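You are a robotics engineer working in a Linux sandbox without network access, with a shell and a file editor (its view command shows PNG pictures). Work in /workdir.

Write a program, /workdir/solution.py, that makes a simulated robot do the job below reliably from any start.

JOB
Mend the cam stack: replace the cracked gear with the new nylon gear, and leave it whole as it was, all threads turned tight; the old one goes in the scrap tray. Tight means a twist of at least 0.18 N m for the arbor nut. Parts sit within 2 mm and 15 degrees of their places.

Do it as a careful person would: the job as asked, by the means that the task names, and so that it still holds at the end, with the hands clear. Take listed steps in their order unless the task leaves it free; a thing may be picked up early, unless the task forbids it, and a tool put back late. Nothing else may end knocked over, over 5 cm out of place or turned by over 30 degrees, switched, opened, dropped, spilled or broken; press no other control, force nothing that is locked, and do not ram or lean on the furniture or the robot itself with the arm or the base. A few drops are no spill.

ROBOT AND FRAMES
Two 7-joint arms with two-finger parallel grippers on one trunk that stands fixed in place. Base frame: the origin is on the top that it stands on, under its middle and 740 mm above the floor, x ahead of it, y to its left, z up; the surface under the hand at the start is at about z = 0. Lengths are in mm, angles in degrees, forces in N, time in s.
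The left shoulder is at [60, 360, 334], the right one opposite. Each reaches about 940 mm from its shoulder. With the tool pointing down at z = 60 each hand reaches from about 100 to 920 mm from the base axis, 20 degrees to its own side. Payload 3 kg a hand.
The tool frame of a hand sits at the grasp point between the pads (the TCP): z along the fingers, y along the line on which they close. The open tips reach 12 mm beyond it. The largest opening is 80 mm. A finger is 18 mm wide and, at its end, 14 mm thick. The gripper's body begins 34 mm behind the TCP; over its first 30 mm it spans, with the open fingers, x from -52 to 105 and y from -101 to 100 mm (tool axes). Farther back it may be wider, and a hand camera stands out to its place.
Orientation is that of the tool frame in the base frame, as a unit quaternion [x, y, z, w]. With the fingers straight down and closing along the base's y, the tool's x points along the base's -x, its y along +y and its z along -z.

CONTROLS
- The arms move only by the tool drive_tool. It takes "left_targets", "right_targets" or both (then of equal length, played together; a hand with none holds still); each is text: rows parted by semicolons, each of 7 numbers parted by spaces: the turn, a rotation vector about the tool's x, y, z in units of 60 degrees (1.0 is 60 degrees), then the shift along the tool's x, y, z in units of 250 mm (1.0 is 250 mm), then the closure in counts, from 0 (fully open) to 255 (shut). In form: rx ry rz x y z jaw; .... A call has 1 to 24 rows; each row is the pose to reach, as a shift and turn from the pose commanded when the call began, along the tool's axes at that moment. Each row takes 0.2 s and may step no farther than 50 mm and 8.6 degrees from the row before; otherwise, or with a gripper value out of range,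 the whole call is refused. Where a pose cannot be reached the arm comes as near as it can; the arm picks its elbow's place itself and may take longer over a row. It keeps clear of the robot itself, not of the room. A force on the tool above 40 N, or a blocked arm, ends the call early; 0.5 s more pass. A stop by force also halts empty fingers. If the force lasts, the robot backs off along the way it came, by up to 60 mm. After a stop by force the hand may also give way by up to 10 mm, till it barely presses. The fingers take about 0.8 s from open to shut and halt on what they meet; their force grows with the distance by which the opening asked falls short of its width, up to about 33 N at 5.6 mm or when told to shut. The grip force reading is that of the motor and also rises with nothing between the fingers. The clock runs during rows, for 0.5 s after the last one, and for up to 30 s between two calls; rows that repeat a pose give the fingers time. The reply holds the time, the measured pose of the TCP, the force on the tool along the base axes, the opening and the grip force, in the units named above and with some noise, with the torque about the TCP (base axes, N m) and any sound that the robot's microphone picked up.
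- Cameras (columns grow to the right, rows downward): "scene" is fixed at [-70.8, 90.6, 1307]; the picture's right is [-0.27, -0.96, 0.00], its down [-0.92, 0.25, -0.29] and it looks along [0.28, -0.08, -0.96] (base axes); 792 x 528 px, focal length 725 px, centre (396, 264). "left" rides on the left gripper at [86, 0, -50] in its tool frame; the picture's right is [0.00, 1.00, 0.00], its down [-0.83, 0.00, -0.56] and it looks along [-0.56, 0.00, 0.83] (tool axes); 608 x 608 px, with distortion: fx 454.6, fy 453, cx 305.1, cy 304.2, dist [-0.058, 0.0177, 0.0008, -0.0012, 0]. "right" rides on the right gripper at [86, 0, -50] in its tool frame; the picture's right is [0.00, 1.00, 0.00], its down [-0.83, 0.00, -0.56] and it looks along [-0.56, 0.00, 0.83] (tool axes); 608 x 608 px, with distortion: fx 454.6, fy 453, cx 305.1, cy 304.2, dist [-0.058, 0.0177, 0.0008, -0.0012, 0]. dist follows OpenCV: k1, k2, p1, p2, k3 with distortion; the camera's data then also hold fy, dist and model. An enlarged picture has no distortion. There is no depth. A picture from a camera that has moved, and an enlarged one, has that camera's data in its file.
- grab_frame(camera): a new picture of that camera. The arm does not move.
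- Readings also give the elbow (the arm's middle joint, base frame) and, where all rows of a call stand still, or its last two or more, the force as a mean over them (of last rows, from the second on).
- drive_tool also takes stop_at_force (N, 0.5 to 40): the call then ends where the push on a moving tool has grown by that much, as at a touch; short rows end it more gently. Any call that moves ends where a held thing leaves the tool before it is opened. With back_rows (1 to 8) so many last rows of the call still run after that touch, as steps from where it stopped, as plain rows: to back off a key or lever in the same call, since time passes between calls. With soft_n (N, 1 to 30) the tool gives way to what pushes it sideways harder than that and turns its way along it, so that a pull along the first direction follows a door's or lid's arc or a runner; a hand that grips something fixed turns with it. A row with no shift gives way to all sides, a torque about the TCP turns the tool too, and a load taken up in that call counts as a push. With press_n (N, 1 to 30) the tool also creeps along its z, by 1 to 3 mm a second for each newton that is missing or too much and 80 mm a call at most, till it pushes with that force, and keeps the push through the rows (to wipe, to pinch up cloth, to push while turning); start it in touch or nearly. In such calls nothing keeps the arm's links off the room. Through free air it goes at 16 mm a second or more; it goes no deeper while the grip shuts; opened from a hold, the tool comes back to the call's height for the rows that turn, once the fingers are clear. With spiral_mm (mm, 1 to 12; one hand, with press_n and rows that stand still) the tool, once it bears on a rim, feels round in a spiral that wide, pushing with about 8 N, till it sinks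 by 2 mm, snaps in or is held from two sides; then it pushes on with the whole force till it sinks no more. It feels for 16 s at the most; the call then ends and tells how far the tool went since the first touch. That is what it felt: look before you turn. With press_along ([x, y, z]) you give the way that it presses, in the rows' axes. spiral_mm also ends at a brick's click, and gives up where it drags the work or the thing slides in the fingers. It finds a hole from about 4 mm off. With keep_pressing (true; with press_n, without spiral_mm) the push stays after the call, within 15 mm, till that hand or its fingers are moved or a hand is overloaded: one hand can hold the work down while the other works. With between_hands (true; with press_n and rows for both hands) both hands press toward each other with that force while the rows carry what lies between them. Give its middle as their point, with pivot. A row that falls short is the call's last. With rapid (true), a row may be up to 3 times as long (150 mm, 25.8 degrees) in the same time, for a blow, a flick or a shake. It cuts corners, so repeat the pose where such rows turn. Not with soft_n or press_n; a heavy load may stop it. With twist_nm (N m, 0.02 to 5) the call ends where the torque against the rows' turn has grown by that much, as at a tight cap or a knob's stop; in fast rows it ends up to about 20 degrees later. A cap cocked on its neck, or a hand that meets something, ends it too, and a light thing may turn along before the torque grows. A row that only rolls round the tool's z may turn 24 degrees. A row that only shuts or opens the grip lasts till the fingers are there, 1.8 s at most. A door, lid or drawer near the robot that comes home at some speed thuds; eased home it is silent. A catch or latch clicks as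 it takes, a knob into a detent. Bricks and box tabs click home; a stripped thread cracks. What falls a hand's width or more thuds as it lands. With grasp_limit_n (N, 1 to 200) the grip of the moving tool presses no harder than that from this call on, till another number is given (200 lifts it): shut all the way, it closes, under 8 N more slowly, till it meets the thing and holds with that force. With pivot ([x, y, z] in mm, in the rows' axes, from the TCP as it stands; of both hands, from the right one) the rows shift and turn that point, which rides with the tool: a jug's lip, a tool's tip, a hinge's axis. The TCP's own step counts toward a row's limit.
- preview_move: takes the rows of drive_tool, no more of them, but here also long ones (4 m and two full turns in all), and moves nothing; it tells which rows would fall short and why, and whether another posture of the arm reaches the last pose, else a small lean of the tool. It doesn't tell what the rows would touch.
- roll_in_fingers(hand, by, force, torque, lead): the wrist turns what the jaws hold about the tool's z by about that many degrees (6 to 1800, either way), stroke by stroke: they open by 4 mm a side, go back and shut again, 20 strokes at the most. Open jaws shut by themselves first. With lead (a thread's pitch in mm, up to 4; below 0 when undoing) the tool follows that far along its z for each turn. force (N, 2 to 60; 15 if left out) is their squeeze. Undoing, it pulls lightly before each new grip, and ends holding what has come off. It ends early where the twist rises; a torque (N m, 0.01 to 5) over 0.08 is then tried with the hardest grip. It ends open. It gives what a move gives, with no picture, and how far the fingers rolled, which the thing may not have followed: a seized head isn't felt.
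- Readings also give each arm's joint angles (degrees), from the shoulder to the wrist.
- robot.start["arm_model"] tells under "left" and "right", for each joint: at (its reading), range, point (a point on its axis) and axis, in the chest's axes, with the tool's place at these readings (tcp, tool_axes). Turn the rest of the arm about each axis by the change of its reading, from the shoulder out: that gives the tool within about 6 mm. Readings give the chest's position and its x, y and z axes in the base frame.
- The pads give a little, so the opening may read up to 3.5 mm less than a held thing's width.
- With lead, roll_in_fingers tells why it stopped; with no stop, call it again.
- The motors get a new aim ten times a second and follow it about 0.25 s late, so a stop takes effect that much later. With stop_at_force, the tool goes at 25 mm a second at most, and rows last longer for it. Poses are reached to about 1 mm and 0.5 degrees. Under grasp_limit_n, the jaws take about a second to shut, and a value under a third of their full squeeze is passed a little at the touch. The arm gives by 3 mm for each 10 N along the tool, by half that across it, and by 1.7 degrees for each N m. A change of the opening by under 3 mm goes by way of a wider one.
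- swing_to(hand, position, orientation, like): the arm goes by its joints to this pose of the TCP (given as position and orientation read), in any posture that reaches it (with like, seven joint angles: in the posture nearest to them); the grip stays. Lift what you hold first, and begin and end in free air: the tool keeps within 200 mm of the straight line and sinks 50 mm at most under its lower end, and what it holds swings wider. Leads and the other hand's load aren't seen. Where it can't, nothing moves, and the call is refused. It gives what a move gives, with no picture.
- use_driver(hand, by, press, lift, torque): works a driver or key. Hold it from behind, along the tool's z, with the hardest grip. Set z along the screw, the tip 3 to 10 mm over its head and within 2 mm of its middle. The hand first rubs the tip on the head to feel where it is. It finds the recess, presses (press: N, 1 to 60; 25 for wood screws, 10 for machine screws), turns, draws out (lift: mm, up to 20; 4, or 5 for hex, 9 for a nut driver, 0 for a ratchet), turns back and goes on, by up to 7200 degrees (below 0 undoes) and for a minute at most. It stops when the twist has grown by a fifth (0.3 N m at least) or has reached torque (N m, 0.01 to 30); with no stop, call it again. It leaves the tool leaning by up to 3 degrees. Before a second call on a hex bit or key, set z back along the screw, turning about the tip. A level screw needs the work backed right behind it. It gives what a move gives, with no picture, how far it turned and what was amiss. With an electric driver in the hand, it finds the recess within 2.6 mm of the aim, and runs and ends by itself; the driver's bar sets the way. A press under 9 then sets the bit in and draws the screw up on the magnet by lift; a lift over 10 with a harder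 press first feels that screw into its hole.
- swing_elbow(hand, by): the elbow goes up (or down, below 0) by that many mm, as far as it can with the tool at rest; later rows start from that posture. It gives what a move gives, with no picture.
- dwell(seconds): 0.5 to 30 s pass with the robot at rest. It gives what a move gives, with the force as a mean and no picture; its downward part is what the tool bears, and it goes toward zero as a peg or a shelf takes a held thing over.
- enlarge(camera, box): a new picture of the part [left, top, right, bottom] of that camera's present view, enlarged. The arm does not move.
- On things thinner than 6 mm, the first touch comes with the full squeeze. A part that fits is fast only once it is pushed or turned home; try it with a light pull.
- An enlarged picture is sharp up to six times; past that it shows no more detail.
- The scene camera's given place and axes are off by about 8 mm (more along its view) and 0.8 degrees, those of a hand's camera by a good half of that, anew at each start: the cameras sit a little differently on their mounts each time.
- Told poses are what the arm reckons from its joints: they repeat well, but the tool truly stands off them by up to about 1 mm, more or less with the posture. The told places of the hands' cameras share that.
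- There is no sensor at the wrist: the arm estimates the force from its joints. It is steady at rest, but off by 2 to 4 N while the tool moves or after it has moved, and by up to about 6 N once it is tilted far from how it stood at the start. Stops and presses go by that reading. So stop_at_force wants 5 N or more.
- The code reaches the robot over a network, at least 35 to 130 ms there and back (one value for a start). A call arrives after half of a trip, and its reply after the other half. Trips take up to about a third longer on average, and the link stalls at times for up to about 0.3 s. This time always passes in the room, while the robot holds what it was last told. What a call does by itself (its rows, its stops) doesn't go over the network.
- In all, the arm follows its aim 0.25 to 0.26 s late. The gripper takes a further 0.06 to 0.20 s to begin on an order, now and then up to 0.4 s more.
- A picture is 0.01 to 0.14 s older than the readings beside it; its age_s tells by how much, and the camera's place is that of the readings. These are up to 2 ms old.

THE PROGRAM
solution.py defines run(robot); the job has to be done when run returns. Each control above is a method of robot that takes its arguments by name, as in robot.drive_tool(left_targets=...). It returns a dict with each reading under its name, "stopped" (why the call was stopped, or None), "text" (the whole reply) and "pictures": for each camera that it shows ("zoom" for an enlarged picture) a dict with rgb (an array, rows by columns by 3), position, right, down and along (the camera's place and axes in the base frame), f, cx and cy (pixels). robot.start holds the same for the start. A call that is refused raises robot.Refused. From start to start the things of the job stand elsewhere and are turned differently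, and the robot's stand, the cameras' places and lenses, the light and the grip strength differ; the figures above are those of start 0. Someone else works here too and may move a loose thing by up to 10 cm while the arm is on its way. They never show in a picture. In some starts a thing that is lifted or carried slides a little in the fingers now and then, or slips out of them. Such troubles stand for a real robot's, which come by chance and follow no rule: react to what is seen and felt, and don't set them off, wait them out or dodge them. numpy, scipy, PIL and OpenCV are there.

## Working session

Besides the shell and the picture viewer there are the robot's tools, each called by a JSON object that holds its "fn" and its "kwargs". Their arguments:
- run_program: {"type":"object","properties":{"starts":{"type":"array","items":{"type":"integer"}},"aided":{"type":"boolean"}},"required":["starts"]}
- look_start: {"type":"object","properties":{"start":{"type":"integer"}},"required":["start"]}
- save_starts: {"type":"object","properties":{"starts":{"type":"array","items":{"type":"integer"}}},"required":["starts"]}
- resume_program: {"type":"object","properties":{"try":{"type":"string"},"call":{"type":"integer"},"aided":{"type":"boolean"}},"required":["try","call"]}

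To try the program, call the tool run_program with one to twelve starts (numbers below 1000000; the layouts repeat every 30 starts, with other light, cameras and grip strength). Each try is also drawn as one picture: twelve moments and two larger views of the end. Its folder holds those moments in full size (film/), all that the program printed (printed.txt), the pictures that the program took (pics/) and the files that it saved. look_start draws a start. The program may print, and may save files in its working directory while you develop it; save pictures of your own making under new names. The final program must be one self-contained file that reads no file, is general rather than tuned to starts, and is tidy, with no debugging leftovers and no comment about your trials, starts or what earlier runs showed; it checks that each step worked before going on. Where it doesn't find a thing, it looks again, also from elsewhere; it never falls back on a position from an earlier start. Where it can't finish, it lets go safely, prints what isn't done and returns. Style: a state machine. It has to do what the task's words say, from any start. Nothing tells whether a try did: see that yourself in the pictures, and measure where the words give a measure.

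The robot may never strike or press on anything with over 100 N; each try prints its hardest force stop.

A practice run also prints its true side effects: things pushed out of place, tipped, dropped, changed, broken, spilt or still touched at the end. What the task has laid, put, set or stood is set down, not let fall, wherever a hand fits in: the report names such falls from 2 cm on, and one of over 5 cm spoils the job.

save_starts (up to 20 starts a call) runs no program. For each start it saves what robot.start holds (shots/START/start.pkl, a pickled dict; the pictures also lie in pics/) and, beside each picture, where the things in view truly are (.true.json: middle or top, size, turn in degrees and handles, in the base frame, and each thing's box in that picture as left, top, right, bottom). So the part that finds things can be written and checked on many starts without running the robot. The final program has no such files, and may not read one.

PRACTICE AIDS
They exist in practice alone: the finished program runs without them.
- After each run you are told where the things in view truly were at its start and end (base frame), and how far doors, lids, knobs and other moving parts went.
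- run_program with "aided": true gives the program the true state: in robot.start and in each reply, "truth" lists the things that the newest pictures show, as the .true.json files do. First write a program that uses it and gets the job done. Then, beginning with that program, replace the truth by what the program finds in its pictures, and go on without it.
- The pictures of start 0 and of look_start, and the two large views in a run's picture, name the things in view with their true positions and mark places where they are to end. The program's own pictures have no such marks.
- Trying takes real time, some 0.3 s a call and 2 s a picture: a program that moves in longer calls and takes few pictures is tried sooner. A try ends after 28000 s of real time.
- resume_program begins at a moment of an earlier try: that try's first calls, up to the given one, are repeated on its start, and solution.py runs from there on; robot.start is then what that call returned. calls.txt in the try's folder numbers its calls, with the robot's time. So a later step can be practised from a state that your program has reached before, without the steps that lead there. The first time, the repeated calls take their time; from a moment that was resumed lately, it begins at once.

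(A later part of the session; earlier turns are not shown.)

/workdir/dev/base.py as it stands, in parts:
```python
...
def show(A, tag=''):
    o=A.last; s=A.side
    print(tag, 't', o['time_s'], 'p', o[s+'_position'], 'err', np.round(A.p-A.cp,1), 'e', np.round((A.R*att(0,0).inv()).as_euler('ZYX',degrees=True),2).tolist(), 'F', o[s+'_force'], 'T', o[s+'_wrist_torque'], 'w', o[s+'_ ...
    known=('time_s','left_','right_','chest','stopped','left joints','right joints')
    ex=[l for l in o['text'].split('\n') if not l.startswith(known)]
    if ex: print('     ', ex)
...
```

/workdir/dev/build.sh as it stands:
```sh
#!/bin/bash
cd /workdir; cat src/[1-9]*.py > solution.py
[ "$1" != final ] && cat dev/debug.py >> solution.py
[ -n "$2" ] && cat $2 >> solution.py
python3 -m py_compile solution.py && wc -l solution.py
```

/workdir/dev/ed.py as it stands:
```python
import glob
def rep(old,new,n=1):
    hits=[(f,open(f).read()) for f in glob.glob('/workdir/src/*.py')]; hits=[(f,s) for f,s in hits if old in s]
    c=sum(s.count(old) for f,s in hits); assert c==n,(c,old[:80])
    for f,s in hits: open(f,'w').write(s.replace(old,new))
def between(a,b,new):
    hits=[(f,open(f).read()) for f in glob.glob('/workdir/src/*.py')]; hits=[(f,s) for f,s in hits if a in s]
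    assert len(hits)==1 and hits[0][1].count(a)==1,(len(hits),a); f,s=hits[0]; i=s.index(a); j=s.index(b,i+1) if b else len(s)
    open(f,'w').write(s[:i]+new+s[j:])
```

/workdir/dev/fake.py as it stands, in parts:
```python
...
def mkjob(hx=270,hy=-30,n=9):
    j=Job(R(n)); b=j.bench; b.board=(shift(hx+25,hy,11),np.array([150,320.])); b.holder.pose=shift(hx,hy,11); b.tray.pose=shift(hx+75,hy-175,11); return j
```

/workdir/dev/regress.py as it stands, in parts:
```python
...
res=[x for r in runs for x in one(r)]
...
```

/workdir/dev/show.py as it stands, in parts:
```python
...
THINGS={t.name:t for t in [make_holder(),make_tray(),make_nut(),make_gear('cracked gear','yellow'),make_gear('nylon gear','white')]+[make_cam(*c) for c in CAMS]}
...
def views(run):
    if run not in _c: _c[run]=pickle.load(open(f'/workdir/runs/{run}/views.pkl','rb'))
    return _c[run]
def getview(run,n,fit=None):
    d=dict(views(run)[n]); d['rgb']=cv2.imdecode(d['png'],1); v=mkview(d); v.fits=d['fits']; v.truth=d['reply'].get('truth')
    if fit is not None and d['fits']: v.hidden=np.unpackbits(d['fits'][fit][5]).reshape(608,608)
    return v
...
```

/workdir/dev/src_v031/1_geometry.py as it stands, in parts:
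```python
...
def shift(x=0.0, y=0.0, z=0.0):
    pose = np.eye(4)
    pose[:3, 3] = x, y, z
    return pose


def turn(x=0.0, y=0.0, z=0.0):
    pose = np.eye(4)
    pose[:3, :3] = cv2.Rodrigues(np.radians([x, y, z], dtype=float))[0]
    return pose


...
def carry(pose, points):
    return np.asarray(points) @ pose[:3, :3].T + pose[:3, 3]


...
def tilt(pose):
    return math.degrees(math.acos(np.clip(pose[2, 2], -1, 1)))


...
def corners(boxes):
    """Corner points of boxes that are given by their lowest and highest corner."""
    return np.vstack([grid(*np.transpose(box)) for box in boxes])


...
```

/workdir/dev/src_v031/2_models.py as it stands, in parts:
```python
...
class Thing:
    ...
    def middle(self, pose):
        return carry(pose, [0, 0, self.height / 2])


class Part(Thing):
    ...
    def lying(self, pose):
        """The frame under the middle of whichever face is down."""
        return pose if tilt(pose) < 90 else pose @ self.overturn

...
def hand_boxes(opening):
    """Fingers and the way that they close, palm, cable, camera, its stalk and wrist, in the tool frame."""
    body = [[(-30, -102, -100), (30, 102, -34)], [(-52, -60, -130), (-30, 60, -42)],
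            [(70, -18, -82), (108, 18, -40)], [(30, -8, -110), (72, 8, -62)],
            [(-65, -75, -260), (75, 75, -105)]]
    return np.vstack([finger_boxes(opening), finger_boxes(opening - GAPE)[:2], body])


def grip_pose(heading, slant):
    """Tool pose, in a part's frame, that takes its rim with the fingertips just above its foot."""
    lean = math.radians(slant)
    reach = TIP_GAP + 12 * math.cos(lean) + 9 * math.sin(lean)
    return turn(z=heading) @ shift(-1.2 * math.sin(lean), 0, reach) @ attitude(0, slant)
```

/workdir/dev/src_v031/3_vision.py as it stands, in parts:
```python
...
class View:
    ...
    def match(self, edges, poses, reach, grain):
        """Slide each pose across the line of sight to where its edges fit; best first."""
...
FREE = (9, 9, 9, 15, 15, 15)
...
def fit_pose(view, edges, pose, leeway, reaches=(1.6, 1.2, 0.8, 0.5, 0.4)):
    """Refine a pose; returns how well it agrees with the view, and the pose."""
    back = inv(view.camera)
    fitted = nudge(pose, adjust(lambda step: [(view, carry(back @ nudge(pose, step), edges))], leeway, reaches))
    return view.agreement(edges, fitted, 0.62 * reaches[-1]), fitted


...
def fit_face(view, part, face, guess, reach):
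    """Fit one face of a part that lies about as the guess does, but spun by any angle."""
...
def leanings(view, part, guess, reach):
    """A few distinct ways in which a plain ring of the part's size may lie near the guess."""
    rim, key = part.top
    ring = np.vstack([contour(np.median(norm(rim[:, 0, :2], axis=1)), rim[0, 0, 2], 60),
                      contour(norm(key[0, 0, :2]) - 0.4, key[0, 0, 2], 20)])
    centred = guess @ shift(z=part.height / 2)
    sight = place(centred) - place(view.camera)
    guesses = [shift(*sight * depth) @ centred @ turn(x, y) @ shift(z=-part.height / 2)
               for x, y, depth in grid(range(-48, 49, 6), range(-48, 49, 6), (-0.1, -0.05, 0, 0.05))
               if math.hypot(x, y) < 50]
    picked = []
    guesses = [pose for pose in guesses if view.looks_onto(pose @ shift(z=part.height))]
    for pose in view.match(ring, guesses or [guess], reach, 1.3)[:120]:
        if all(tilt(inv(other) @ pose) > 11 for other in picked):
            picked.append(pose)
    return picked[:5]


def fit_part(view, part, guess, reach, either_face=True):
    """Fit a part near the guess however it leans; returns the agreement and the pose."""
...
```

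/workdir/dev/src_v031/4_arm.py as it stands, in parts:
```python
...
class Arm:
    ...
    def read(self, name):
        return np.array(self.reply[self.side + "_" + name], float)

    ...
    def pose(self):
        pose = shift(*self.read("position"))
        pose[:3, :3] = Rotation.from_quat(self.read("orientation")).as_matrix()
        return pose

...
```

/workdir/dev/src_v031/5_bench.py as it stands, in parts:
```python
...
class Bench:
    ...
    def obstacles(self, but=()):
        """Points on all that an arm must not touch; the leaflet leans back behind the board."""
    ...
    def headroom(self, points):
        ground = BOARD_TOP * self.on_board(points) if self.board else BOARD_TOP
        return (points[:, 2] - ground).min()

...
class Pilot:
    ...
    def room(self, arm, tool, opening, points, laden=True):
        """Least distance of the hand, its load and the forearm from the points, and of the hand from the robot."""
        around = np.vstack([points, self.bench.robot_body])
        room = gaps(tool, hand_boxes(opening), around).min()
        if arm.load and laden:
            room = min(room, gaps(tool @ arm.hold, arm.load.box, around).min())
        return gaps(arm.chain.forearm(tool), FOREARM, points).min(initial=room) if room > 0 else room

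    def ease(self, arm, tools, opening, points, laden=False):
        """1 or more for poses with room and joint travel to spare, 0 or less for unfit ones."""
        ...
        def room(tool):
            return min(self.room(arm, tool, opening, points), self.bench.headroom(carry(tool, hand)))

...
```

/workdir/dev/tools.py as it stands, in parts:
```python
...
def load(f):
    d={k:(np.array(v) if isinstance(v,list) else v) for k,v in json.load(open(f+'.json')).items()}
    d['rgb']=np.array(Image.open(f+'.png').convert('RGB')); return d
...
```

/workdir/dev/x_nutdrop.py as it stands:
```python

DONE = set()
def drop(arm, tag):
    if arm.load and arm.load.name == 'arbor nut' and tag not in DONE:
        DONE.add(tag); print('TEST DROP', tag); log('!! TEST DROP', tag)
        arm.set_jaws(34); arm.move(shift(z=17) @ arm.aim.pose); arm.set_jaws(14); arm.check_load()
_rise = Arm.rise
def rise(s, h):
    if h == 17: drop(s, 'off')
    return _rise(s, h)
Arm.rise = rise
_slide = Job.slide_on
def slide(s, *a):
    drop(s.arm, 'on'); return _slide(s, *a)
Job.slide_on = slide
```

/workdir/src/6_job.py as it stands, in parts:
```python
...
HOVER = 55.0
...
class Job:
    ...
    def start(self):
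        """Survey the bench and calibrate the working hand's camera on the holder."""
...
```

View /tmp/edge.png

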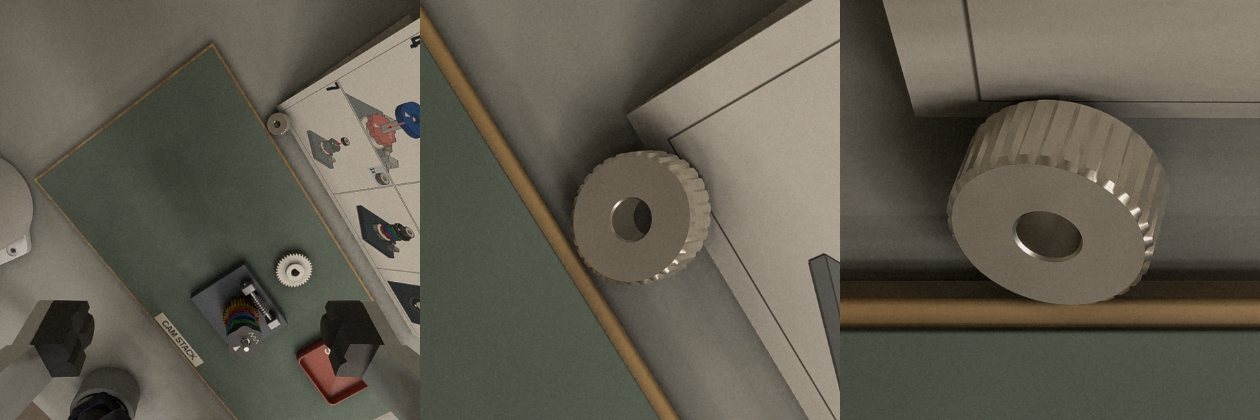

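```bash
cd /workdir && cat dev/off.py; sed -n 1,45p dev/regress.py; sed -n 60,110p src/1_geometry.py | grep -n -A8 -E "def (contour|straight|polygon)"; sed -n 1,44p src/2_models.py
```

```text
import glob, pickle, json, sys, time
from PIL import Image
for f in sorted(glob.glob('/workdir/src/[1-9]*.py')): exec(compile(open(f).read(),f,'exec'))
np.set_printoptions(precision=2,suppress=True,linewidth=200)
class FakeArm(Arm):
    def __init__(s,side,reply,mount=None): s.side,s.reply,s.mount=side,reply,CAMERA_MOUNT if mount is None else mount
def mkview(d,arm=None):
    a=arm or FakeArm(d['side'],d['reply'],d.get('mount')); a.reply=d['reply']
    C=d['tool'][:3,:3]@CAMERA_MOUNT[:3,:3]
    return View(a,dict(rgb=d['rgb'],f=d['f'],cx=d['c'][0],cy=d['c'][1],right=C[:,0],down=C[:,1],along=C[:,2]))
def dots(im,uv,col=(255,0,255),r=12):
    im=np.ascontiguousarray(im).astype(np.uint8)
    for u in uv: cv2.circle(im,tuple(np.round(np.clip(u,-2000,2000)*16).astype(int).tolist()),r,col,-1,cv2.LINE_AA,4)
    return im
def sheet(ims,cols,size=None):
    if size: ims=[cv2.resize(i,size if isinstance(size,tuple) else (size,size),interpolation=cv2.INTER_AREA) for i in ims]
    ims=list(ims)
    while len(ims)%cols: ims.append(ims[0]*0)
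    Image.fromarray(np.vstack([np.hstack(ims[i:i+cols]) for i in range(0,len(ims),cols)])).save('/tmp/m.png')
# refit all logged fit_part calls and compare with the truth
import sys; args=sys.argv[1:]; __name__='x'
exec(open('/workdir/dev/show.py').read())
from multiprocessing import Pool
import os
def one(run):
    out=[]
    for n,d in enumerate(views(run)):
        for k,(name,th,a,kw,r,h) in enumerate(d['fits']):
            if name!='fit_part' or args[0] not in th+'.': continue
            v=getview(run,n,k); t=THINGS[th]; s,p=fit_part(v,t,*a,**kw)
            out.append((run,n,th,r[0],r[1],s,p,a[0],'either_face' in kw))
    return out
runs=sorted(os.path.basename(os.path.dirname(f)) for pat in args[1:] for f in glob.glob(f'/workdir/runs/{pat}/views.pkl'))
res=[x for r in runs for x in one(r)]
pickle.dump(res,open('/tmp/res.pkl','wb'))
# -------------------------------------------------------------------------------- shapes
# An edge model is an array of point pairs: a point on an edge and its close neighbour.
# A thing's origin is under its middle; the flat of a bore or of the arbor faces -x.

def straight(start, end, count):
    start, end = np.array(start, float), np.array(end, float)
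    points = start + np.linspace(0.08, 0.92, count)[:, None] * (end - start)
    return np.stack([points, points + 0.05 * (end - start) / norm(end - start)], axis=1)


def contour(radius, z, count, span=math.pi):
    """Edge round the z axis; the radius is a number or a function of the angle in radians."""
    angle = np.linspace(-span, span, count, endpoint=False)[:, None] + [0, 0.002]
    r = radius(angle) if callable(radius) else radius
    return np.stack([r * np.cos(angle), r * np.sin(angle), np.full_like(angle, z)], axis=2)


def polygon(points, z, count):
    return np.vstack([straight((*a, z), (*b, z), count)
                      for a, b in zip(points, points[1:] + points[:1])])


def rectangle(x0, x1, y0, y1, z, count):
    return polygon([(x0, y0), (x1, y0), (x1, y1), (x0, y1)], z, count)


def bore(z):
    return np.vstack([contour(6.33, z, 36, span=2.25), straight((-4.34, -4.5, z), (-4.34, 4.5, z), 24)])


def teeth(angle):
    from_crest = abs((np.degrees(angle) - 0.5) % 10 - 5)
    return 23.48 + 2.57 * np.clip(0.5 + (2.5 - from_crest) / 2.17, 0, 1)


class Thing:
    """Something on the bench: its edges, points on its surface and, once found, its pose."""

    def __init__(self, name, colour, radius, height, edges, surface):
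        self.name, self.colour = name, colour
        self.radius, self.height = radius, height
        self.edges, self.surface = edges, surface
        self.pose = None
```

```bash
cd /workdir && cat dev/show.py | head -30; cat > /tmp/t1.py <<'E'
import sys; __name__='x'
exec(open('/workdir/dev/show.py').read())
run='037_start60'; nut=THINGS['arbor nut']
ims=[]
for n in (24,30,31):
    d=views(run)[n]; name,th,a,kw,r,h=d['fits'][0]; v=getview(run,n,0)
    print('view',n,a[0][:3,3],a[1])
    for g in leanings(v,nut,nut.lying(a[0]),a[1]):
        s,p=fit_face(v,nut,nut.top,g,3)
        e=nut.edges
        s2,p2=fit_pose(v,e,v.match(e,[g],3,0.6)[0],FREE)
        print('  %.2f'%s,nut.middle(p),p[:3,2],'| %.2f'%s2,nut.middle(p2),p2[:3,2])
E
python3 /tmp/t1.py
```

```text
# usage: show.py run view,view,... [size] [cols]
exec(open('/workdir/dev/off.py').read())
THINGS={t.name:t for t in [make_holder(),make_tray(),make_nut(),make_gear('cracked gear','yellow'),make_gear('nylon gear','white')]+[make_cam(*c) for c in CAMS]}
_c={}
def views(run):
    if run not in _c: _c[run]=pickle.load(open(f'/workdir/runs/{run}/views.pkl','rb'))
    return _c[run]
def getview(run,n,fit=None):
    d=dict(views(run)[n]); d['rgb']=cv2.imdecode(d['png'],1); v=mkview(d); v.fits=d['fits']; v.truth=d['reply'].get('truth')
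    if fit is not None and d['fits']: v.hidden=np.unpackbits(d['fits'][fit][5]).reshape(608,608)
    return v
def drawn(run,n):
    v=getview(run,n,-1); im=np.clip(v.tone*1.25-55,0,255).astype(np.uint8); y=40
    for name,th,a,k,r,h in v.fits:
        t=THINGS[th]; E=np.vstack(t.underside) if tilt(r[1])>90 else t.edges; v.hidden=np.unpackbits(h).reshape(608,608)
        if name=='fit_face' and r[0]<max(f[4][0] for f in v.fits if f[0]==name): continue
        u=v.project(carry(r[1],E[:,0])); im=dots(im,u[v.shows(u)]); cv2.putText(im,'%s %.2f'%(th,r[0]),(4,y),0,.7,(255,255,0),2); y+=22
    cv2.putText(im,f'{run} v{n}',(4,18),0,.7,(0,255,255),2); return im
if __name__=='__main__':
    items=[(a.split(':')[0].replace('_','_start'),int(n)) for a in sys.argv[3:] for n in a.split(':')[1].split(',')]
    sheet([drawn(*i) for i in items],int(sys.argv[1]),int(sys.argv[2]))
view 24 [456. 208.  11.] 14
  0.55 [459.76 213.98   0.86] [-0.4   0.3   0.87] | 0.64 [459.57 212.45   6.78] [-0.48  0.22  0.85]
  0.39 [459.17 207.31  18.08] [-0.58  0.29  0.76] | 0.63 [458.6  209.13  14.32] [-0.48  0.24  0.84]
  0.34 [458.33 207.2   18.63] [-0.5   0.1   0.86] | 0.46 [457.89 206.    21.4 ] [-0.44  0.25  0.86]
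  0.33 [456.33 202.22  37.92] [-0.29 -0.58  0.76] | 0.44 [454.54 200.46  41.34] [-0.13 -0.57  0.81]
  0.34 [456.22 199.28  38.3 ] [-0.4  -0.3   0.87] | 0.47 [455.59 197.56  41.71] [-0.31 -0.24  0.92]
view 30 [456. 212.  11.] 14
  0.44 [453.85 214.53  17.22] [ 0.1  -0.31  0.95] | 0.71 [453.45 213.16  17.36] [ 0.17 -0.07  0.98]
  0.43 [454.13 214.06  42.01] [-0.41  0.    0.91] | 0.56 [453.   215.    45.68] [-0.3  -0.09  0.95]
  0.39 [451.21 211.68  39.38] [0.   0.31 0.95] | 0.54 [451.09 212.37  46.89] [-0.07  0.3   0.95]
  0.43 [452.52 212.09  40.61] [-0.2   0.31  0.93] | 0.55 [451.5  212.22  46.07] [-0.1   0.3   0.95]
  0.56 [461.05 208.71   4.76] [-0.49  0.29  0.82] | 0.68 [460.04 209.78   7.26] [-0.46  0.22  0.86]
view 31 [456.27 211.6    0.  ] 12
  0.49 [456.71 209.96   5.42] [-0.4   0.3   0.87] | 0.71 [458.83 210.73  10.59] [-0.48  0.22  0.85]
  0.50 [461.89 210.85  18.13] [-0.5   0.1   0.86] | 0.55 [461.17 210.4   17.57] [-0.5   0.19  0.84]
  0.48 [462.01 209.95  18.53] [-0.58  0.29  0.76] | 0.75 [459.01 210.72  11.17] [-0.48  0.23  0.85]
  0.32 [459.5  208.41  19.26] [-0.3   0.49  0.82] | 0.48 [461.36 210.7   17.53] [-0.46  0.27  0.85]
  0.30 [455.73 212.51  20.62] [ 0.59 -0.1   0.8 ] | 0.35 [460.18 212.15  24.43] [ 0.55 -0.11  0.83]
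```

```bash
cd /workdir && python3 - <<'E'
exec(open('dev/ed.py').read())
rep('''            picked.append(pose)
    return picked[:5]
''','''            picked.append(pose)
    if part.period:
        return picked[:5]
    return [fit_pose(view, part.edges, view.match(part.edges, [pose], 3, 0.6)[0], FREE)[1] for pose in picked[:5]]
''')
E
time python3 dev/regress.py nut '029*' '030*' '032*' '034*' '037*' '028*' '027*' && python3 - <<'E'
import pickle,numpy as np
np.set_printoptions(precision=1,suppress=True)
R=pickle.load(open('/tmp/res.pkl','rb')); print(len(R))
tl=lambda p: np.degrees(np.arccos(np.clip(p[2,2],-1,1)))
for run,n,th,s0,p0,s,p,g,h in R:
    if (s0>0.5)!=(s>0.5) or (s>0.5 and np.abs(p-p0).max()>0.3):
        if run=='037_start60' and n>40: continue
        print(run,n,h,'%.2f'%s0,p0[:3,3],'t%.0f'%tl(p0),'-> %.2f'%s,p[:3,3],'t%.0f'%tl(p))
E
```

```text
375
029_start31 12 False 0.71 [417.5 157.6  17.2] t0 -> 0.69 [417.1 157.5  17.5] t0
029_start60 12 False 0.65 [363.5 107.8  16.2] t0 -> 0.64 [363.1 107.7  16.6] t1
029_start62 59 True 0.73 [421.5  58.5  45.1] t0 -> 0.74 [421.6  59.   45.1] t2
029_start71 12 False 0.62 [422.9 159.6  10.2] t0 -> 0.69 [417.8 158.4  15.6] t0
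029_start73 12 False 0.62 [423.4 158.7  11.1] t0 -> 0.68 [417.8 157.5  16.6] t0
029_start73 80 True 0.72 [423.4 159.3  46.3] t0 -> 0.73 [422.9 160.1  46. ] t3
029_start74 11 True 0.64 [318.5  70.3 126.8] t0 -> 0.64 [318.8  69.6 126.4] t1
029_start74 12 False 0.64 [422.8 158.1  10.5] t0 -> 0.69 [419.2 157.   14.3] t1
030_start60 83 False 0.62 [369.1 109.4  10.8] t0 -> 0.64 [364.  108.1  16.3] t0
030_start61 11 True 0.67 [318.7  70.  126.3] t0 -> 0.67 [318.8  69.4 125.9] t1
030_start61 12 False 0.62 [423.8 161.3  11.1] t0 -> 0.68 [418.5 159.9  16.8] t0
030_start66 12 False 0.62 [421.6 108.8  10.9] t0 -> 0.69 [417.1 107.6  15.5] t1
030_start67 12 False 0.67 [418.4 161.7  15.8] t0 -> 0.66 [417.6 161.5  16.5] t1
030_start67 61 False 0.65 [388.6 124.4  22.4] t0 -> 0.64 [387.3 124.8  17.3] t0
030_start67 62 False 0.76 [383.8 126.4  10.6] t6 -> 0.85 [383.8 124.7  10.3] t1
030_start67 66 False 0.67 [ 425.2 -201.6   10.4] t0 -> 0.71 [ 430.3 -204.5   16.5] t1
030_start69 12 False 0.64 [369.3  59.   10.5] t0 -> 0.66 [365.1  58.   15. ] t1
030_start73 12 False 0.66 [423.2 158.9  11.2] t0 -> 0.72 [417.6 157.8  16.7] t0
030_start73 76 True 0.71 [422.8 158.5  45.2] t0 -> 0.71 [422.8 158.8  45.2] t1
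032_start60 12 False 0.60 [369.  109.2  10.7] t0 -> 0.63 [364.7 108.2  15.5] t1
032_start74 12 False 0.59 [416.1 156.5  16.6] t6 -> 0.68 [417.5 156.9  15.9] t0
032_start74 66 False 0.70 [423.5 156.6  15.5] t6 -> 0.78 [421.4 158.8  10.2] t1
034_start60 12 False 0.60 [369.1 109.3  10.9] t0 -> 0.63 [364.3 108.1  16.3] t0
034_start63 62 False 0.68 [391.3 291.1   9.3] t18 -> 0.79 [395.6 292.4   9.9] t1
034_start63 63 False 0.63 [395.6 292.4  10.7] t0 -> 0.64 [400.5 294.2  18.3] t2
034_start73 12 False 0.68 [421.3 159.   11.2] t0 -> 0.70 [417.  158.   15.5] t1
037_start15 12 False 0.68 [271.2 168.7 113.2] t6 -> 0.76 [271.7 170.1 114.3] t1
037_start15 15 False 0.74 [271.4 170.8 113.8] t0 -> 0.74 [271.5 169.7 113.6] t5
037_start15 69 False 0.67 [269.2 168.6 111.6] t8 -> 0.76 [271.3 170.  113.8] t0
037_start15 72 False 0.60 [273.9 169.7 119. ] t6 -> 0.76 [271.1 169.9 114. ] t1
037_start15 73 False 0.77 [269.7 170.4 111.8] t6 -> 0.92 [267.4 170.  102. ] t2
037_start60 12 False 0.63 [270.5  19.9 112.1] t6 -> 0.71 [273.   20.  114.9] t1
037_start60 14 True 0.70 [270.3  20.5 140.7] t0 -> 0.73 [265.2  19.8 134.1] t11
037_start60 31 False 0.35 [465.6 210.1  11.7] t31 -> 0.61 [462.6 209.    4.6] t32
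037_start60 38 False 0.53 [367.3  29.5   7.1] t0 -> 0.62 [364.6  39.6  -8.6] t4
037_start72 12 False 0.65 [274.4  67.1 112.5] t6 -> 0.72 [274.7  68.3 113.2] t1
037_start72 15 False 0.71 [274.5  68.7 112.9] t0 -> 0.73 [275.1  68.7 113.7] t2
037_start72 17 True 0.71 [271.8  67.9 142.1] t0 -> 0.74 [269.1  69.4 136.6] t4
037_start72 66 False 0.64 [270.8  66.8 100.4] t0 -> 0.73 [274.8  66.7 113.2] t1
037_start73 12 False 0.65 [319.1  69.5 101.5] t0 -> 0.70 [323.3  69.3 113.9] t1
037_start73 15 False 0.66 [318.3  68.  101.5] t0 -> 0.71 [322.7  67.7 114.2] t0
037_start73 73 False 0.68 [317.2  65.8 101.6] t0 -> 0.69 [321.4  65.5 114.1] t1
real	1m39.688s
user	2m26.481s
sys	0m2.989s
```

```bash
cd /workdir && python3 - <<'E'
exec(open('dev/ed.py').read())
rep('''    return [fit_pose(view, part.edges, view.match(part.edges, [pose], 3, 0.6)[0], FREE)[1] for pose in picked[:5]]
''','''    # A plain ring shows its tilt well only where that is steep.
    fitted = [fit_pose(view, part.edges, view.match(part.edges, [pose], 3, 0.6)[0], FREE)[1] for pose in picked[:5]]
    return picked[:5] + [pose for pose in fitted if tilt(pose) > 20]
''')
E
cat > dev/rcmp.py <<'E'
import pickle,numpy as np
np.set_printoptions(precision=1,suppress=True)
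R=pickle.load(open('/tmp/res.pkl','rb')); print(len(R))
tl=lambda p: np.degrees(np.arccos(np.clip(p[2,2],-1,1)))
for run,n,th,s0,p0,s,p,g,h in R:
    if (s0>0.5)!=(s>0.5) or (s>0.5 and np.abs(p-p0).max()>0.3):
        if run=='037_start60' and n>50: continue
        print(run,n,h,'%.2f'%s0,p0[:3,3],'t%.0f'%tl(p0),'-> %.2f'%s,p[:3,3],'t%.0f'%tl(p))
E
python3 dev/regress.py nut '029*' '030*' '032*' '034*' '037*' '028*' '027*' && python3 dev/rcmp.py; dev/build.sh; grep -E " 31[3-6]\.[0-9] s" runs/037_start60/calls.txt
```

```text
375
037_start60 31 False 0.35 [465.6 210.1  11.7] t31 -> 0.61 [462.6 209.    4.6] t32
037_start60 41 False 0.36 [461.2 202.9  17. ] t35 -> 0.52 [462.5 208.2   6.2] t32
037_start60 48 False 0.46 [462.3 207.5   3.5] t35 -> 0.56 [462.4 208.8   4.2] t32
1836 solution.py
86 313.5 s drive_tool
87 314.8 s drive_tool
88 316.4 s drive_tool
```

{"fn": "resume_program", "kwargs": {"try": "037_start60", "call": 88}}

```text
start 60: the program crashed; ended at 327 s after 9 calls; force stops 0; side effects: none; picture: runs/038_start60/film.png
truly, at the start (base frame, mm): nylon gear middle [370.0, 26.0, 20.0], turned 106.0 degrees; pattern cam middle [270.0, 20.0, 56.0], turned -90.0 degrees; pattern cam middle [270.0, 20.0, 67.0], turned -90.0 degrees; pattern cam middle [270.0, 20.0, 78.0], turned -90.0 degrees; pattern cam middle [270.0, 20.0, 89.0], turned -90.0 degrees; arbor nut middle [270.0, 20.0, 102.0], turned -90.0 degrees; cracked gear middle [270.0, 20.0, 42.0], turned -90.0 degrees; cams scrap top [345.0, -155.0, 15.0], turned -90.0 degrees; cam stack leaflet middle [565.0, 20.0, 133.0], turned -90.0 degrees; scrap tray middle [345.0, -155.0, 20.0], turned -90.0 degrees
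truly, at the end (base frame, mm): nylon gear middle [370.0, 26.0, 20.0], turned 106.0 degrees; pattern cam middle [270.0, 17.0, 57.0], turned -90.0 degrees; pattern cam middle [270.0, 17.0, 68.0], turned -90.0 degrees; pattern cam middle [270.0, 17.0, 79.0], turned -90.0 degrees; pattern cam middle [270.0, 17.0, 90.0], turned -90.0 degrees; arbor nut middle [460.0, 210.0, 12.0], turned 90.0 degrees; cracked gear middle [270.0, 17.0, 42.0], turned -90.0 degrees; cams scrap top [345.0, -155.0, 15.0], turned -90.0 degrees; scrap tray middle [345.0, -155.0, 20.0], turned -90.0 degrees; cam stack leaflet middle [566.0, 20.0, 133.0], turned -90.0 degrees; cam arbor holder middle [270.0, 17.0, 59.0], turned -90.0 degrees; cam stack job board middle [295.0, 20.0, 6.0], turned -90.0 degrees
cpu 2
Traceback (most recent call last):
  File "solution.py", line 1831, in run
    try: _run(Spy(robot))
         ~~~~^^^^^^^^^^^^
  File "solution.py", line 1761, in run
    state = getattr(job, state.value)()
  File "solution.py", line 1821, in g
    try: r = f(s, *a, **k)
             ~^^^^^^^^^^^^
  File "solution.py", line 1471, in start
    self.spot(plan, thing)
    ~~~~~~~~~^^^^^^^^^^^^^
  File "solution.py", line 1277, in spot
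    score, pose = fit_level(self.look(thing.middle(rough), thing.radius + 8), thing, rough, 8, 4)
                            ~~~~~~~~~^^^^^^^^^^^^^^^^^^^^^^^^^^^^^^^^^^^^^^^
  File "solution.py", line 1160, in look
    view = self.arm.picture(point, radius)
  File "solution.py", line 829, in picture
    scale = self.robot.start["pictures"][self.side]["f"] / max(seen[2], 20)
            ~~~~~~~~~~~~~~~~~~~~~~~~~~~~^^^^^^^^^^^
KeyError: 'right'
```

```bash
cd /workdir && cat > dev/x_resume.py <<'E'

_run2 = run
def run(robot):
    robot.start['pictures'] = {c: robot.grab_frame(camera=c)['pictures'][c] for c in ('left', 'right')}
    _run2(robot)
E
dev/build.sh debug dev/x_resume.py
```

```text
1841 solution.py
```

{"fn": "resume_program", "kwargs": {"try": "037_start60", "call": 88}}

```text
start 60: the program ran to its end; ended at 824 s after 322 calls; force stops 0; side effects: none; picture: runs/039_start60/film.png
truly, at the start (base frame, mm): nylon gear middle [370.0, 26.0, 20.0], turned 106.0 degrees; pattern cam middle [270.0, 20.0, 56.0], turned -90.0 degrees; pattern cam middle [270.0, 20.0, 67.0], turned -90.0 degrees; pattern cam middle [270.0, 20.0, 78.0], turned -90.0 degrees; pattern cam middle [270.0, 20.0, 89.0], turned -90.0 degrees; arbor nut middle [270.0, 20.0, 102.0], turned -90.0 degrees; cracked gear middle [270.0, 20.0, 42.0], turned -90.0 degrees; cams scrap top [345.0, -155.0, 15.0], turned -90.0 degrees; cam stack leaflet middle [565.0, 20.0, 133.0], turned -90.0 degrees; scrap tray middle [345.0, -155.0, 20.0], turned -90.0 degrees
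truly, at the end (base frame, mm): nylon gear middle [270.0, 17.0, 42.0], turned -90.0 degrees; pattern cam middle [270.0, 17.0, 57.0], turned -90.0 degrees; pattern cam middle [270.0, 17.0, 68.0], turned -90.0 degrees; pattern cam middle [270.0, 17.0, 79.0], turned -90.0 degrees; pattern cam middle [270.0, 17.0, 90.0], turned -90.0 degrees; arbor nut middle [460.0, 210.0, 12.0], turned 91.0 degrees; cracked gear middle [345.0, -155.0, 24.0], turned -90.0 degrees; cams scrap top [345.0, -155.0, 15.0], turned -90.0 degrees
Setback: the arbor nut is not on the arbor
Cannot go on: no hand gets at the arbor nut
Not done: the arbor nut is not tight on the mended stack.
cpu 65
```

```bash
cd /workdir && sed -n 128,185p src/5_bench.py; cat dev/fake.py | head -20; grep -E "^mount|arbor nut 0.[5-9]" runs/039_start60/log.txt | cut -c1-170
```

```text
    def ease(self, arm, tools, opening, points, laden=False):
        """1 or more for poses with room and joint travel to spare, 0 or less for unfit ones."""
        ease, hand = math.inf, corners(hand_boxes(opening))
        for tool in tools:
            ease = min(ease, (self.room(arm, tool, opening, points, laden) - 1) / 8)
            if ease <= 0 or self.bench.headroom(carry(tool, hand)) < -0.5:
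                return 0
            joints, margin = arm.chain.solve(tool)
            if tilt(tool) < 150:
                margin = min(margin, joints[5] - 8)  # a slanted hand needs a bent wrist to be steered
            wrist = place(arm.chain.forearm(tool))
            other_shoulder = norm((wrist - arm.shoulder * [1, -1, 1])[:2])
            mast = norm(self.bench.mast - wrist, axis=1).min()
            ease = min(ease, (margin - 4) / 14, (other_shoulder - 250) / 50, (mast - 70) / 50)
        return ease

    def route(self, arm, goal):
        """Legs of the lowest clear way to the goal."""
        start, points = arm.aim.pose, self.bench.obstacles()
        change = (arm.chain.solve(goal)[0] - arm.read("joint angles")) * arm.chain.axes[:, 2]
        expected = change[[0, 2, 4, 6]].sum()
        swing = expected + wrap(heading_of(goal) - heading_of(start) - expected)
        opening = arm.load.width if arm.load else arm.opening
        hand = corners(hand_boxes(opening))

        def room(tool):
            return min(self.room(arm, tool, opening, points), self.bench.headroom(carry(tool, hand)))

        wanted = min(18, room(start) - 1, room(goal) - 1)
        for floor in np.arange(min(start[2, 3], goal[2, 3]), 560, 15):
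            path = sweep(start, goal, swing, floor)
            if all(room(tool) >= wanted for tool in path):
                return [[start, path[0]], path, [path[-1], goal]]
        return None

    def travel(self, arm, goal, onward=()):
        """Go to the goal if it and the onward poses are in reach; False if not."""
        legs = self.route(arm, goal)
        if not legs or not arm.can_follow([*legs[1][::2], goal, *onward]):
            return False
        arm.follow(*legs)
        return True

    @staticmethod
    def station(arm, x, y, z, heading, slant):
        """A pose that is given for the right arm and mirrored for the left one."""
        side = -np.sign(arm.shoulder[1])
        return shift(x, side * y, z) @ attitude(side * heading, slant)

    def untangle(self, arm):
        """Take the arm up into free air and swing it, by its joints, into its upright posture."""
        hub = self.station(arm, *HUB)
        self.at_rest.discard(arm)
        arm.raise_elbow()
        if not self.travel(arm, hub):
            for aloft in (shift(60, 0, 90) @ arm.pose, shift(*place(hub)) @ attitude(heading_of(arm.pose), 0)):
                self.travel(arm, aloft)
exec(open('/workdir/dev/off.py').read())
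class R:
    class Refused(Exception): pass
    def __init__(s,n=9): s.start=pickle.load(open(f'/workdir/shots/{n}/start.pkl','rb'))
def mkjob(hx=270,hy=-30,n=9):
    j=Job(R(n)); b=j.bench; b.board=(shift(hx+25,hy,11),np.array([150,320.])); b.holder.pose=shift(hx,hy,11); b.tray.pose=shift(hx+75,hy-175,11); return j
mount [ 0.21  0.32 -3.8  -0.21  0.08 -0.2 ] (269.4 16.4 11.4 y0.2 t0.0) (293.0 21.0 11.0 y0.0 t0.0) [150. 318.]
  v20 fit_part arbor nut 0.52 (463.1 210.1 1.6 y5.7 t31.7) 0.3s
  v21 fit_part arbor nut 0.63 (461.9 216.9 4.2 y5.7 t26.1) 0.3s
```

```bash
cd /workdir && cat > /tmp/t2.py <<'E'
exec(open('/workdir/dev/fake.py').read())
j=mkjob(270,20); b=j.bench; b.board=(shift(293,21,11),np.array([150,318.])); b.stack.pop(); nut=b.nut
ax=np.array([-0.48,0.22,0.85]); ax/=norm(ax); r=np.cross([0,0,1],ax); r=r/norm(r)*np.degrees(np.arccos(ax[2]))
nut.pose=shift(462.6,209,4.6)@turn(*r); pts=b.obstacles([nut]); op=nut.width+6
for rise in (3,5,7):
    ok=[]
    for sl in (0,10,-12,30,-22,45):
        for h in range(-180,180,10):
            g=nut.pose@shift(z=rise)@grip_pose(h,sl)
            ok.append((round(float(j.pilot.room(j.arms[0],g,op,pts)),1),round(float(b.headroom(carry(g,corners(hand_boxes(op))))),1),sl,h,round(float(max(j.pilot.ease(a,[g,shift(*ax*HOVER)@g],op,pts) for a in j.arms)),2)))
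    print(rise,sorted(ok,key=lambda o:(-o[4],-min(o[0],o[1])))[:5])
E
python3 /tmp/t2.py; sed -n 192,233p src/5_bench.py
```

```text
3 [(-2.5, 2.9, 10, -20, 0.0), (-3.1, -3.1, 10, -170, 0.0), (-3.3, -1.1, 10, -180, 0.0), (-3.3, -3.8, -12, 0, 0.0), (-4.8, -1.6, 10, -10, 0.0)]
5 [(-2.8, 0.6, 10, -180, 0.0), (-3.1, -1.4, 10, -170, 0.0), (-2.5, -3.3, 10, -20, 0.0), (-3.3, -2.2, -12, 0, 0.0), (-4.8, 0.1, 10, -10, 0.0)]
7 [(-1.2, 0.3, 10, -170, 0.0), (-1.6, -1.6, 10, -20, 0.0), (-2.4, 2.3, 10, -180, 0.0), (-2.9, 1.8, 10, -10, 0.0), (-3.3, -0.5, -12, 0, 0.0)]
    def rest(self, arm):
        """Take the arm out of the way."""
        if arm in self.at_rest:
            return
        home = self.station(arm, *HOME)
        if arm.pose[2, 3] < 390 or not self.travel(arm, home):
            self.untangle(arm)
            self.travel(arm, home)
        self.at_rest.add(arm)

    def call(self, arm):
        """Give this arm the bench to itself."""
        for other in self.bench.arms:
            if other is not arm:
                self.rest(other)
        if arm in self.at_rest:
            self.untangle(arm)
        arm.raise_elbow()

    def fitting(self, arm, choices, opening, points):
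        """The first few choices that are easy for the arm, then the first few tight ones."""
        for least, most in [(1, math.inf), (0, 1)]:
            yield from itertools.islice(
                (poses for poses in choices if least < self.ease(arm, poses, opening, points, laden=True) <= most), 8)

    def go(self, arms, choices, opening, but=()):
        """Take an arm to the first pose of one of the choices, whose other poses it can reach too.

        Earlier arms and choices are preferred. Returns the arm and the choice, or None.
        """
        points = self.bench.obstacles(but)
        for arm, afresh in itertools.product(arms, (False, True)):
            for count, poses in enumerate(self.fitting(arm, choices, opening, points)):
                if count == 0:
                    (self.untangle if afresh else self.call)(arm)
                if not arm.load:
                    arm.opening = opening
                if self.travel(arm, poses[0], poses[1:]):
                    return arm, poses
        return None
```

```bash
cd /workdir && dev/build.sh debug dev/x_nutdrop.py
```

```text
1851 solution.py
```

{"fn": "run_program", "kwargs": {"starts": [73,15,60,72]}}

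```text
start 73: the program ran to its end; ended at 1296 s after 528 calls; force stops 0; side effects: none; picture: runs/040_start73/film.png
truly, at the start (base frame, mm): nylon gear middle [220.0, -69.0, 20.0], turned -34.0 degrees; pattern cam middle [320.0, 70.0, 56.0], turned -90.0 degrees; pattern cam middle [320.0, 70.0, 67.0], turned -90.0 degrees; pattern cam middle [320.0, 70.0, 78.0], turned -90.0 degrees; pattern cam middle [320.0, 70.0, 89.0], turned -90.0 degrees; arbor nut middle [320.0, 70.0, 102.0], turned -90.0 degrees; cracked gear middle [320.0, 70.0, 42.0], turned -90.0 degrees; cams scrap top [342.0, -121.0, 15.0], turned -161.0 degrees; cam stack leaflet middle [612.0, 69.0, 133.0], turned -90.0 degrees; cam arbor holder middle [320.0, 70.0, 59.0], turned -90.0 degrees; cam stack job board middle [345.0, 70.0, 6.0], turned -90.0 degrees
truly, at the end (base frame, mm): nylon gear middle [319.0, 68.0, 42.0], turned -81.0 degrees; pattern cam middle [319.0, 67.0, 56.0], turned -82.0 degrees; pattern cam middle [319.0, 67.0, 67.0], turned -82.0 degrees; pattern cam middle [319.0, 67.0, 78.0], turned -82.0 degrees; pattern cam middle [319.0, 68.0, 89.0], turned -82.0 degrees; arbor nut middle [319.0, 68.0, 102.0], turned 133.0 degrees; cracked gear middle [341.0, -119.0, 24.0], turned -143.0 degrees; cams scrap top [342.0, -121.0, 15.0], turned -161.0 degrees
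TEST DROP off
Setback: the arbor nut slipped out of the fingers
Setback: the black cam slipped out of the fingers
Setback: the red cam is not where it was
TEST DROP on
Setback: the arbor nut slipped out of the fingers
Done: the stack stands on the nylon gear, its nut is tight, and the cracked gear is in the tray.
cpu 97

start 15: the program ran to its end; ended at 1284 s after 492 calls; force stops 0; side effects: none; picture: runs/040_start15/film.png
truly, at the start (base frame, mm): nylon gear middle [164.0, 29.0, 20.0], turned 12.0 degrees; pattern cam middle [270.0, 170.0, 56.0], turned -90.0 degrees; pattern cam middle [270.0, 170.0, 67.0], turned -90.0 degrees; pattern cam middle [270.0, 170.0, 78.0], turned -90.0 degrees; pattern cam middle [270.0, 170.0, 89.0], turned -90.0 degrees; arbor nut middle [270.0, 170.0, 102.0], turned -90.0 degrees; cracked gear middle [270.0, 170.0, 42.0], turned -90.0 degrees; cams scrap top [345.0, -5.0, 15.0], turned -90.0 degrees; cam stack leaflet middle [557.0, 175.0, 133.0], turned -90.0 degrees; scrap tray middle [345.0, -5.0, 20.0], turned -90.0 degrees
truly, at the end (base frame, mm): nylon gear middle [269.0, 169.0, 42.0], turned -86.0 degrees; pattern cam middle [269.0, 169.0, 56.0], turned -87.0 degrees; pattern cam middle [269.0, 169.0, 67.0], turned -87.0 degrees; pattern cam middle [269.0, 169.0, 78.0], turned -87.0 degrees; pattern cam middle [269.0, 169.0, 89.0], turned -87.0 degrees; cracked gear middle [344.0, -5.0, 24.0], turned -87.0 degrees; cams scrap top [345.0, -5.0, 15.0], turned -90.0 degrees
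TEST DROP off
Setback: the arbor nut slipped out of the fingers
TEST DROP on
Setback: the arbor nut slipped out of the fingers
Done: the stack stands on the nylon gear, its nut is tight, and the cracked gear is in the tray.
cpu 85

start 60: the program ran to its end; ended at 1259 s after 483 calls; force stops 0; side effects: none; picture: runs/040_start60/film.png
truly, at the start (base frame, mm): nylon gear middle [370.0, 26.0, 20.0], turned 106.0 degrees; pattern cam middle [270.0, 20.0, 56.0], turned -90.0 degrees; pattern cam middle [270.0, 20.0, 67.0], turned -90.0 degrees; pattern cam middle [270.0, 20.0, 78.0], turned -90.0 degrees; pattern cam middle [270.0, 20.0, 89.0], turned -90.0 degrees; arbor nut middle [270.0, 20.0, 102.0], turned -90.0 degrees; cracked gear middle [270.0, 20.0, 42.0], turned -90.0 degrees; cams scrap top [345.0, -155.0, 15.0], turned -90.0 degrees; cam stack leaflet middle [565.0, 20.0, 133.0], turned -90.0 degrees; scrap tray middle [345.0, -155.0, 20.0], turned -90.0 degrees
truly, at the end (base frame, mm): nylon gear middle [269.0, 18.0, 42.0], turned -78.0 degrees; pattern cam middle [270.0, 19.0, 56.0], turned -83.0 degrees; pattern cam middle [270.0, 19.0, 67.0], turned -83.0 degrees; pattern cam middle [270.0, 19.0, 78.0], turned -83.0 degrees; pattern cam middle [270.0, 19.0, 89.0], turned -83.0 degrees; arbor nut middle [269.0, 18.0, 102.0], turned -107.0 degrees; cracked gear middle [345.0, -155.0, 24.0], turned -83.0 degrees; cams scrap top [345.0, -155.0, 15.0], turned -90.0 degrees
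TEST DROP off
Setback: the arbor nut slipped out of the fingers
Setback: the red cam slipped out of the fingers
TEST DROP on
Setback: the arbor nut slipped out of the fingers
Done: the stack stands on the nylon gear, its nut is tight, and the cracked gear is in the tray.
cpu 80

start 72: the program ran to its end; ended at 1384 s after 525 calls; force stops 0; side effects: none; picture: runs/040_start72/film.png
truly, at the start (base frame, mm): nylon gear middle [151.0, -103.0, 20.0], turned 91.0 degrees; pattern cam middle [270.0, 70.0, 56.0], turned -90.0 degrees; pattern cam middle [270.0, 70.0, 67.0], turned -90.0 degrees; pattern cam middle [270.0, 70.0, 78.0], turned -90.0 degrees; pattern cam middle [270.0, 70.0, 89.0], turned -90.0 degrees; arbor nut middle [270.0, 70.0, 102.0], turned -90.0 degrees; cracked gear middle [270.0, 70.0, 42.0], turned -90.0 degrees; cams scrap top [345.0, -105.0, 15.0], turned -90.0 degrees; cam stack leaflet middle [565.0, 78.0, 133.0], turned -91.0 degrees; cam stack job board middle [295.0, 70.0, 6.0], turned -90.0 degrees; cam arbor holder middle [270.0, 70.0, 59.0], turned -90.0 degrees
truly, at the end (base frame, mm): nylon gear middle [271.0, 69.0, 42.0], turned -85.0 degrees; pattern cam middle [271.0, 69.0, 56.0], turned -85.0 degrees; pattern cam middle [271.0, 69.0, 67.0], turned -85.0 degrees; pattern cam middle [271.0, 69.0, 78.0], turned -85.0 degrees; pattern cam middle [271.0, 69.0, 89.0], turned -85.0 degrees; arbor nut middle [271.0, 69.0, 102.0], turned 31.0 degrees; cracked gear middle [346.0, -105.0, 24.0], turned -87.0 degrees; cams scrap top [345.0, -105.0, 15.0], turned -90.0 degrees
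TEST DROP off
Setback: the arbor nut slipped out of the fingers
Setback: the green cam slipped out of the fingers
TEST DROP on
Setback: the arbor nut slipped out of the fingers
Done: the stack stands on the nylon gear, its nut is tight, and the cracked gear is in the tray.
cpu 82
```

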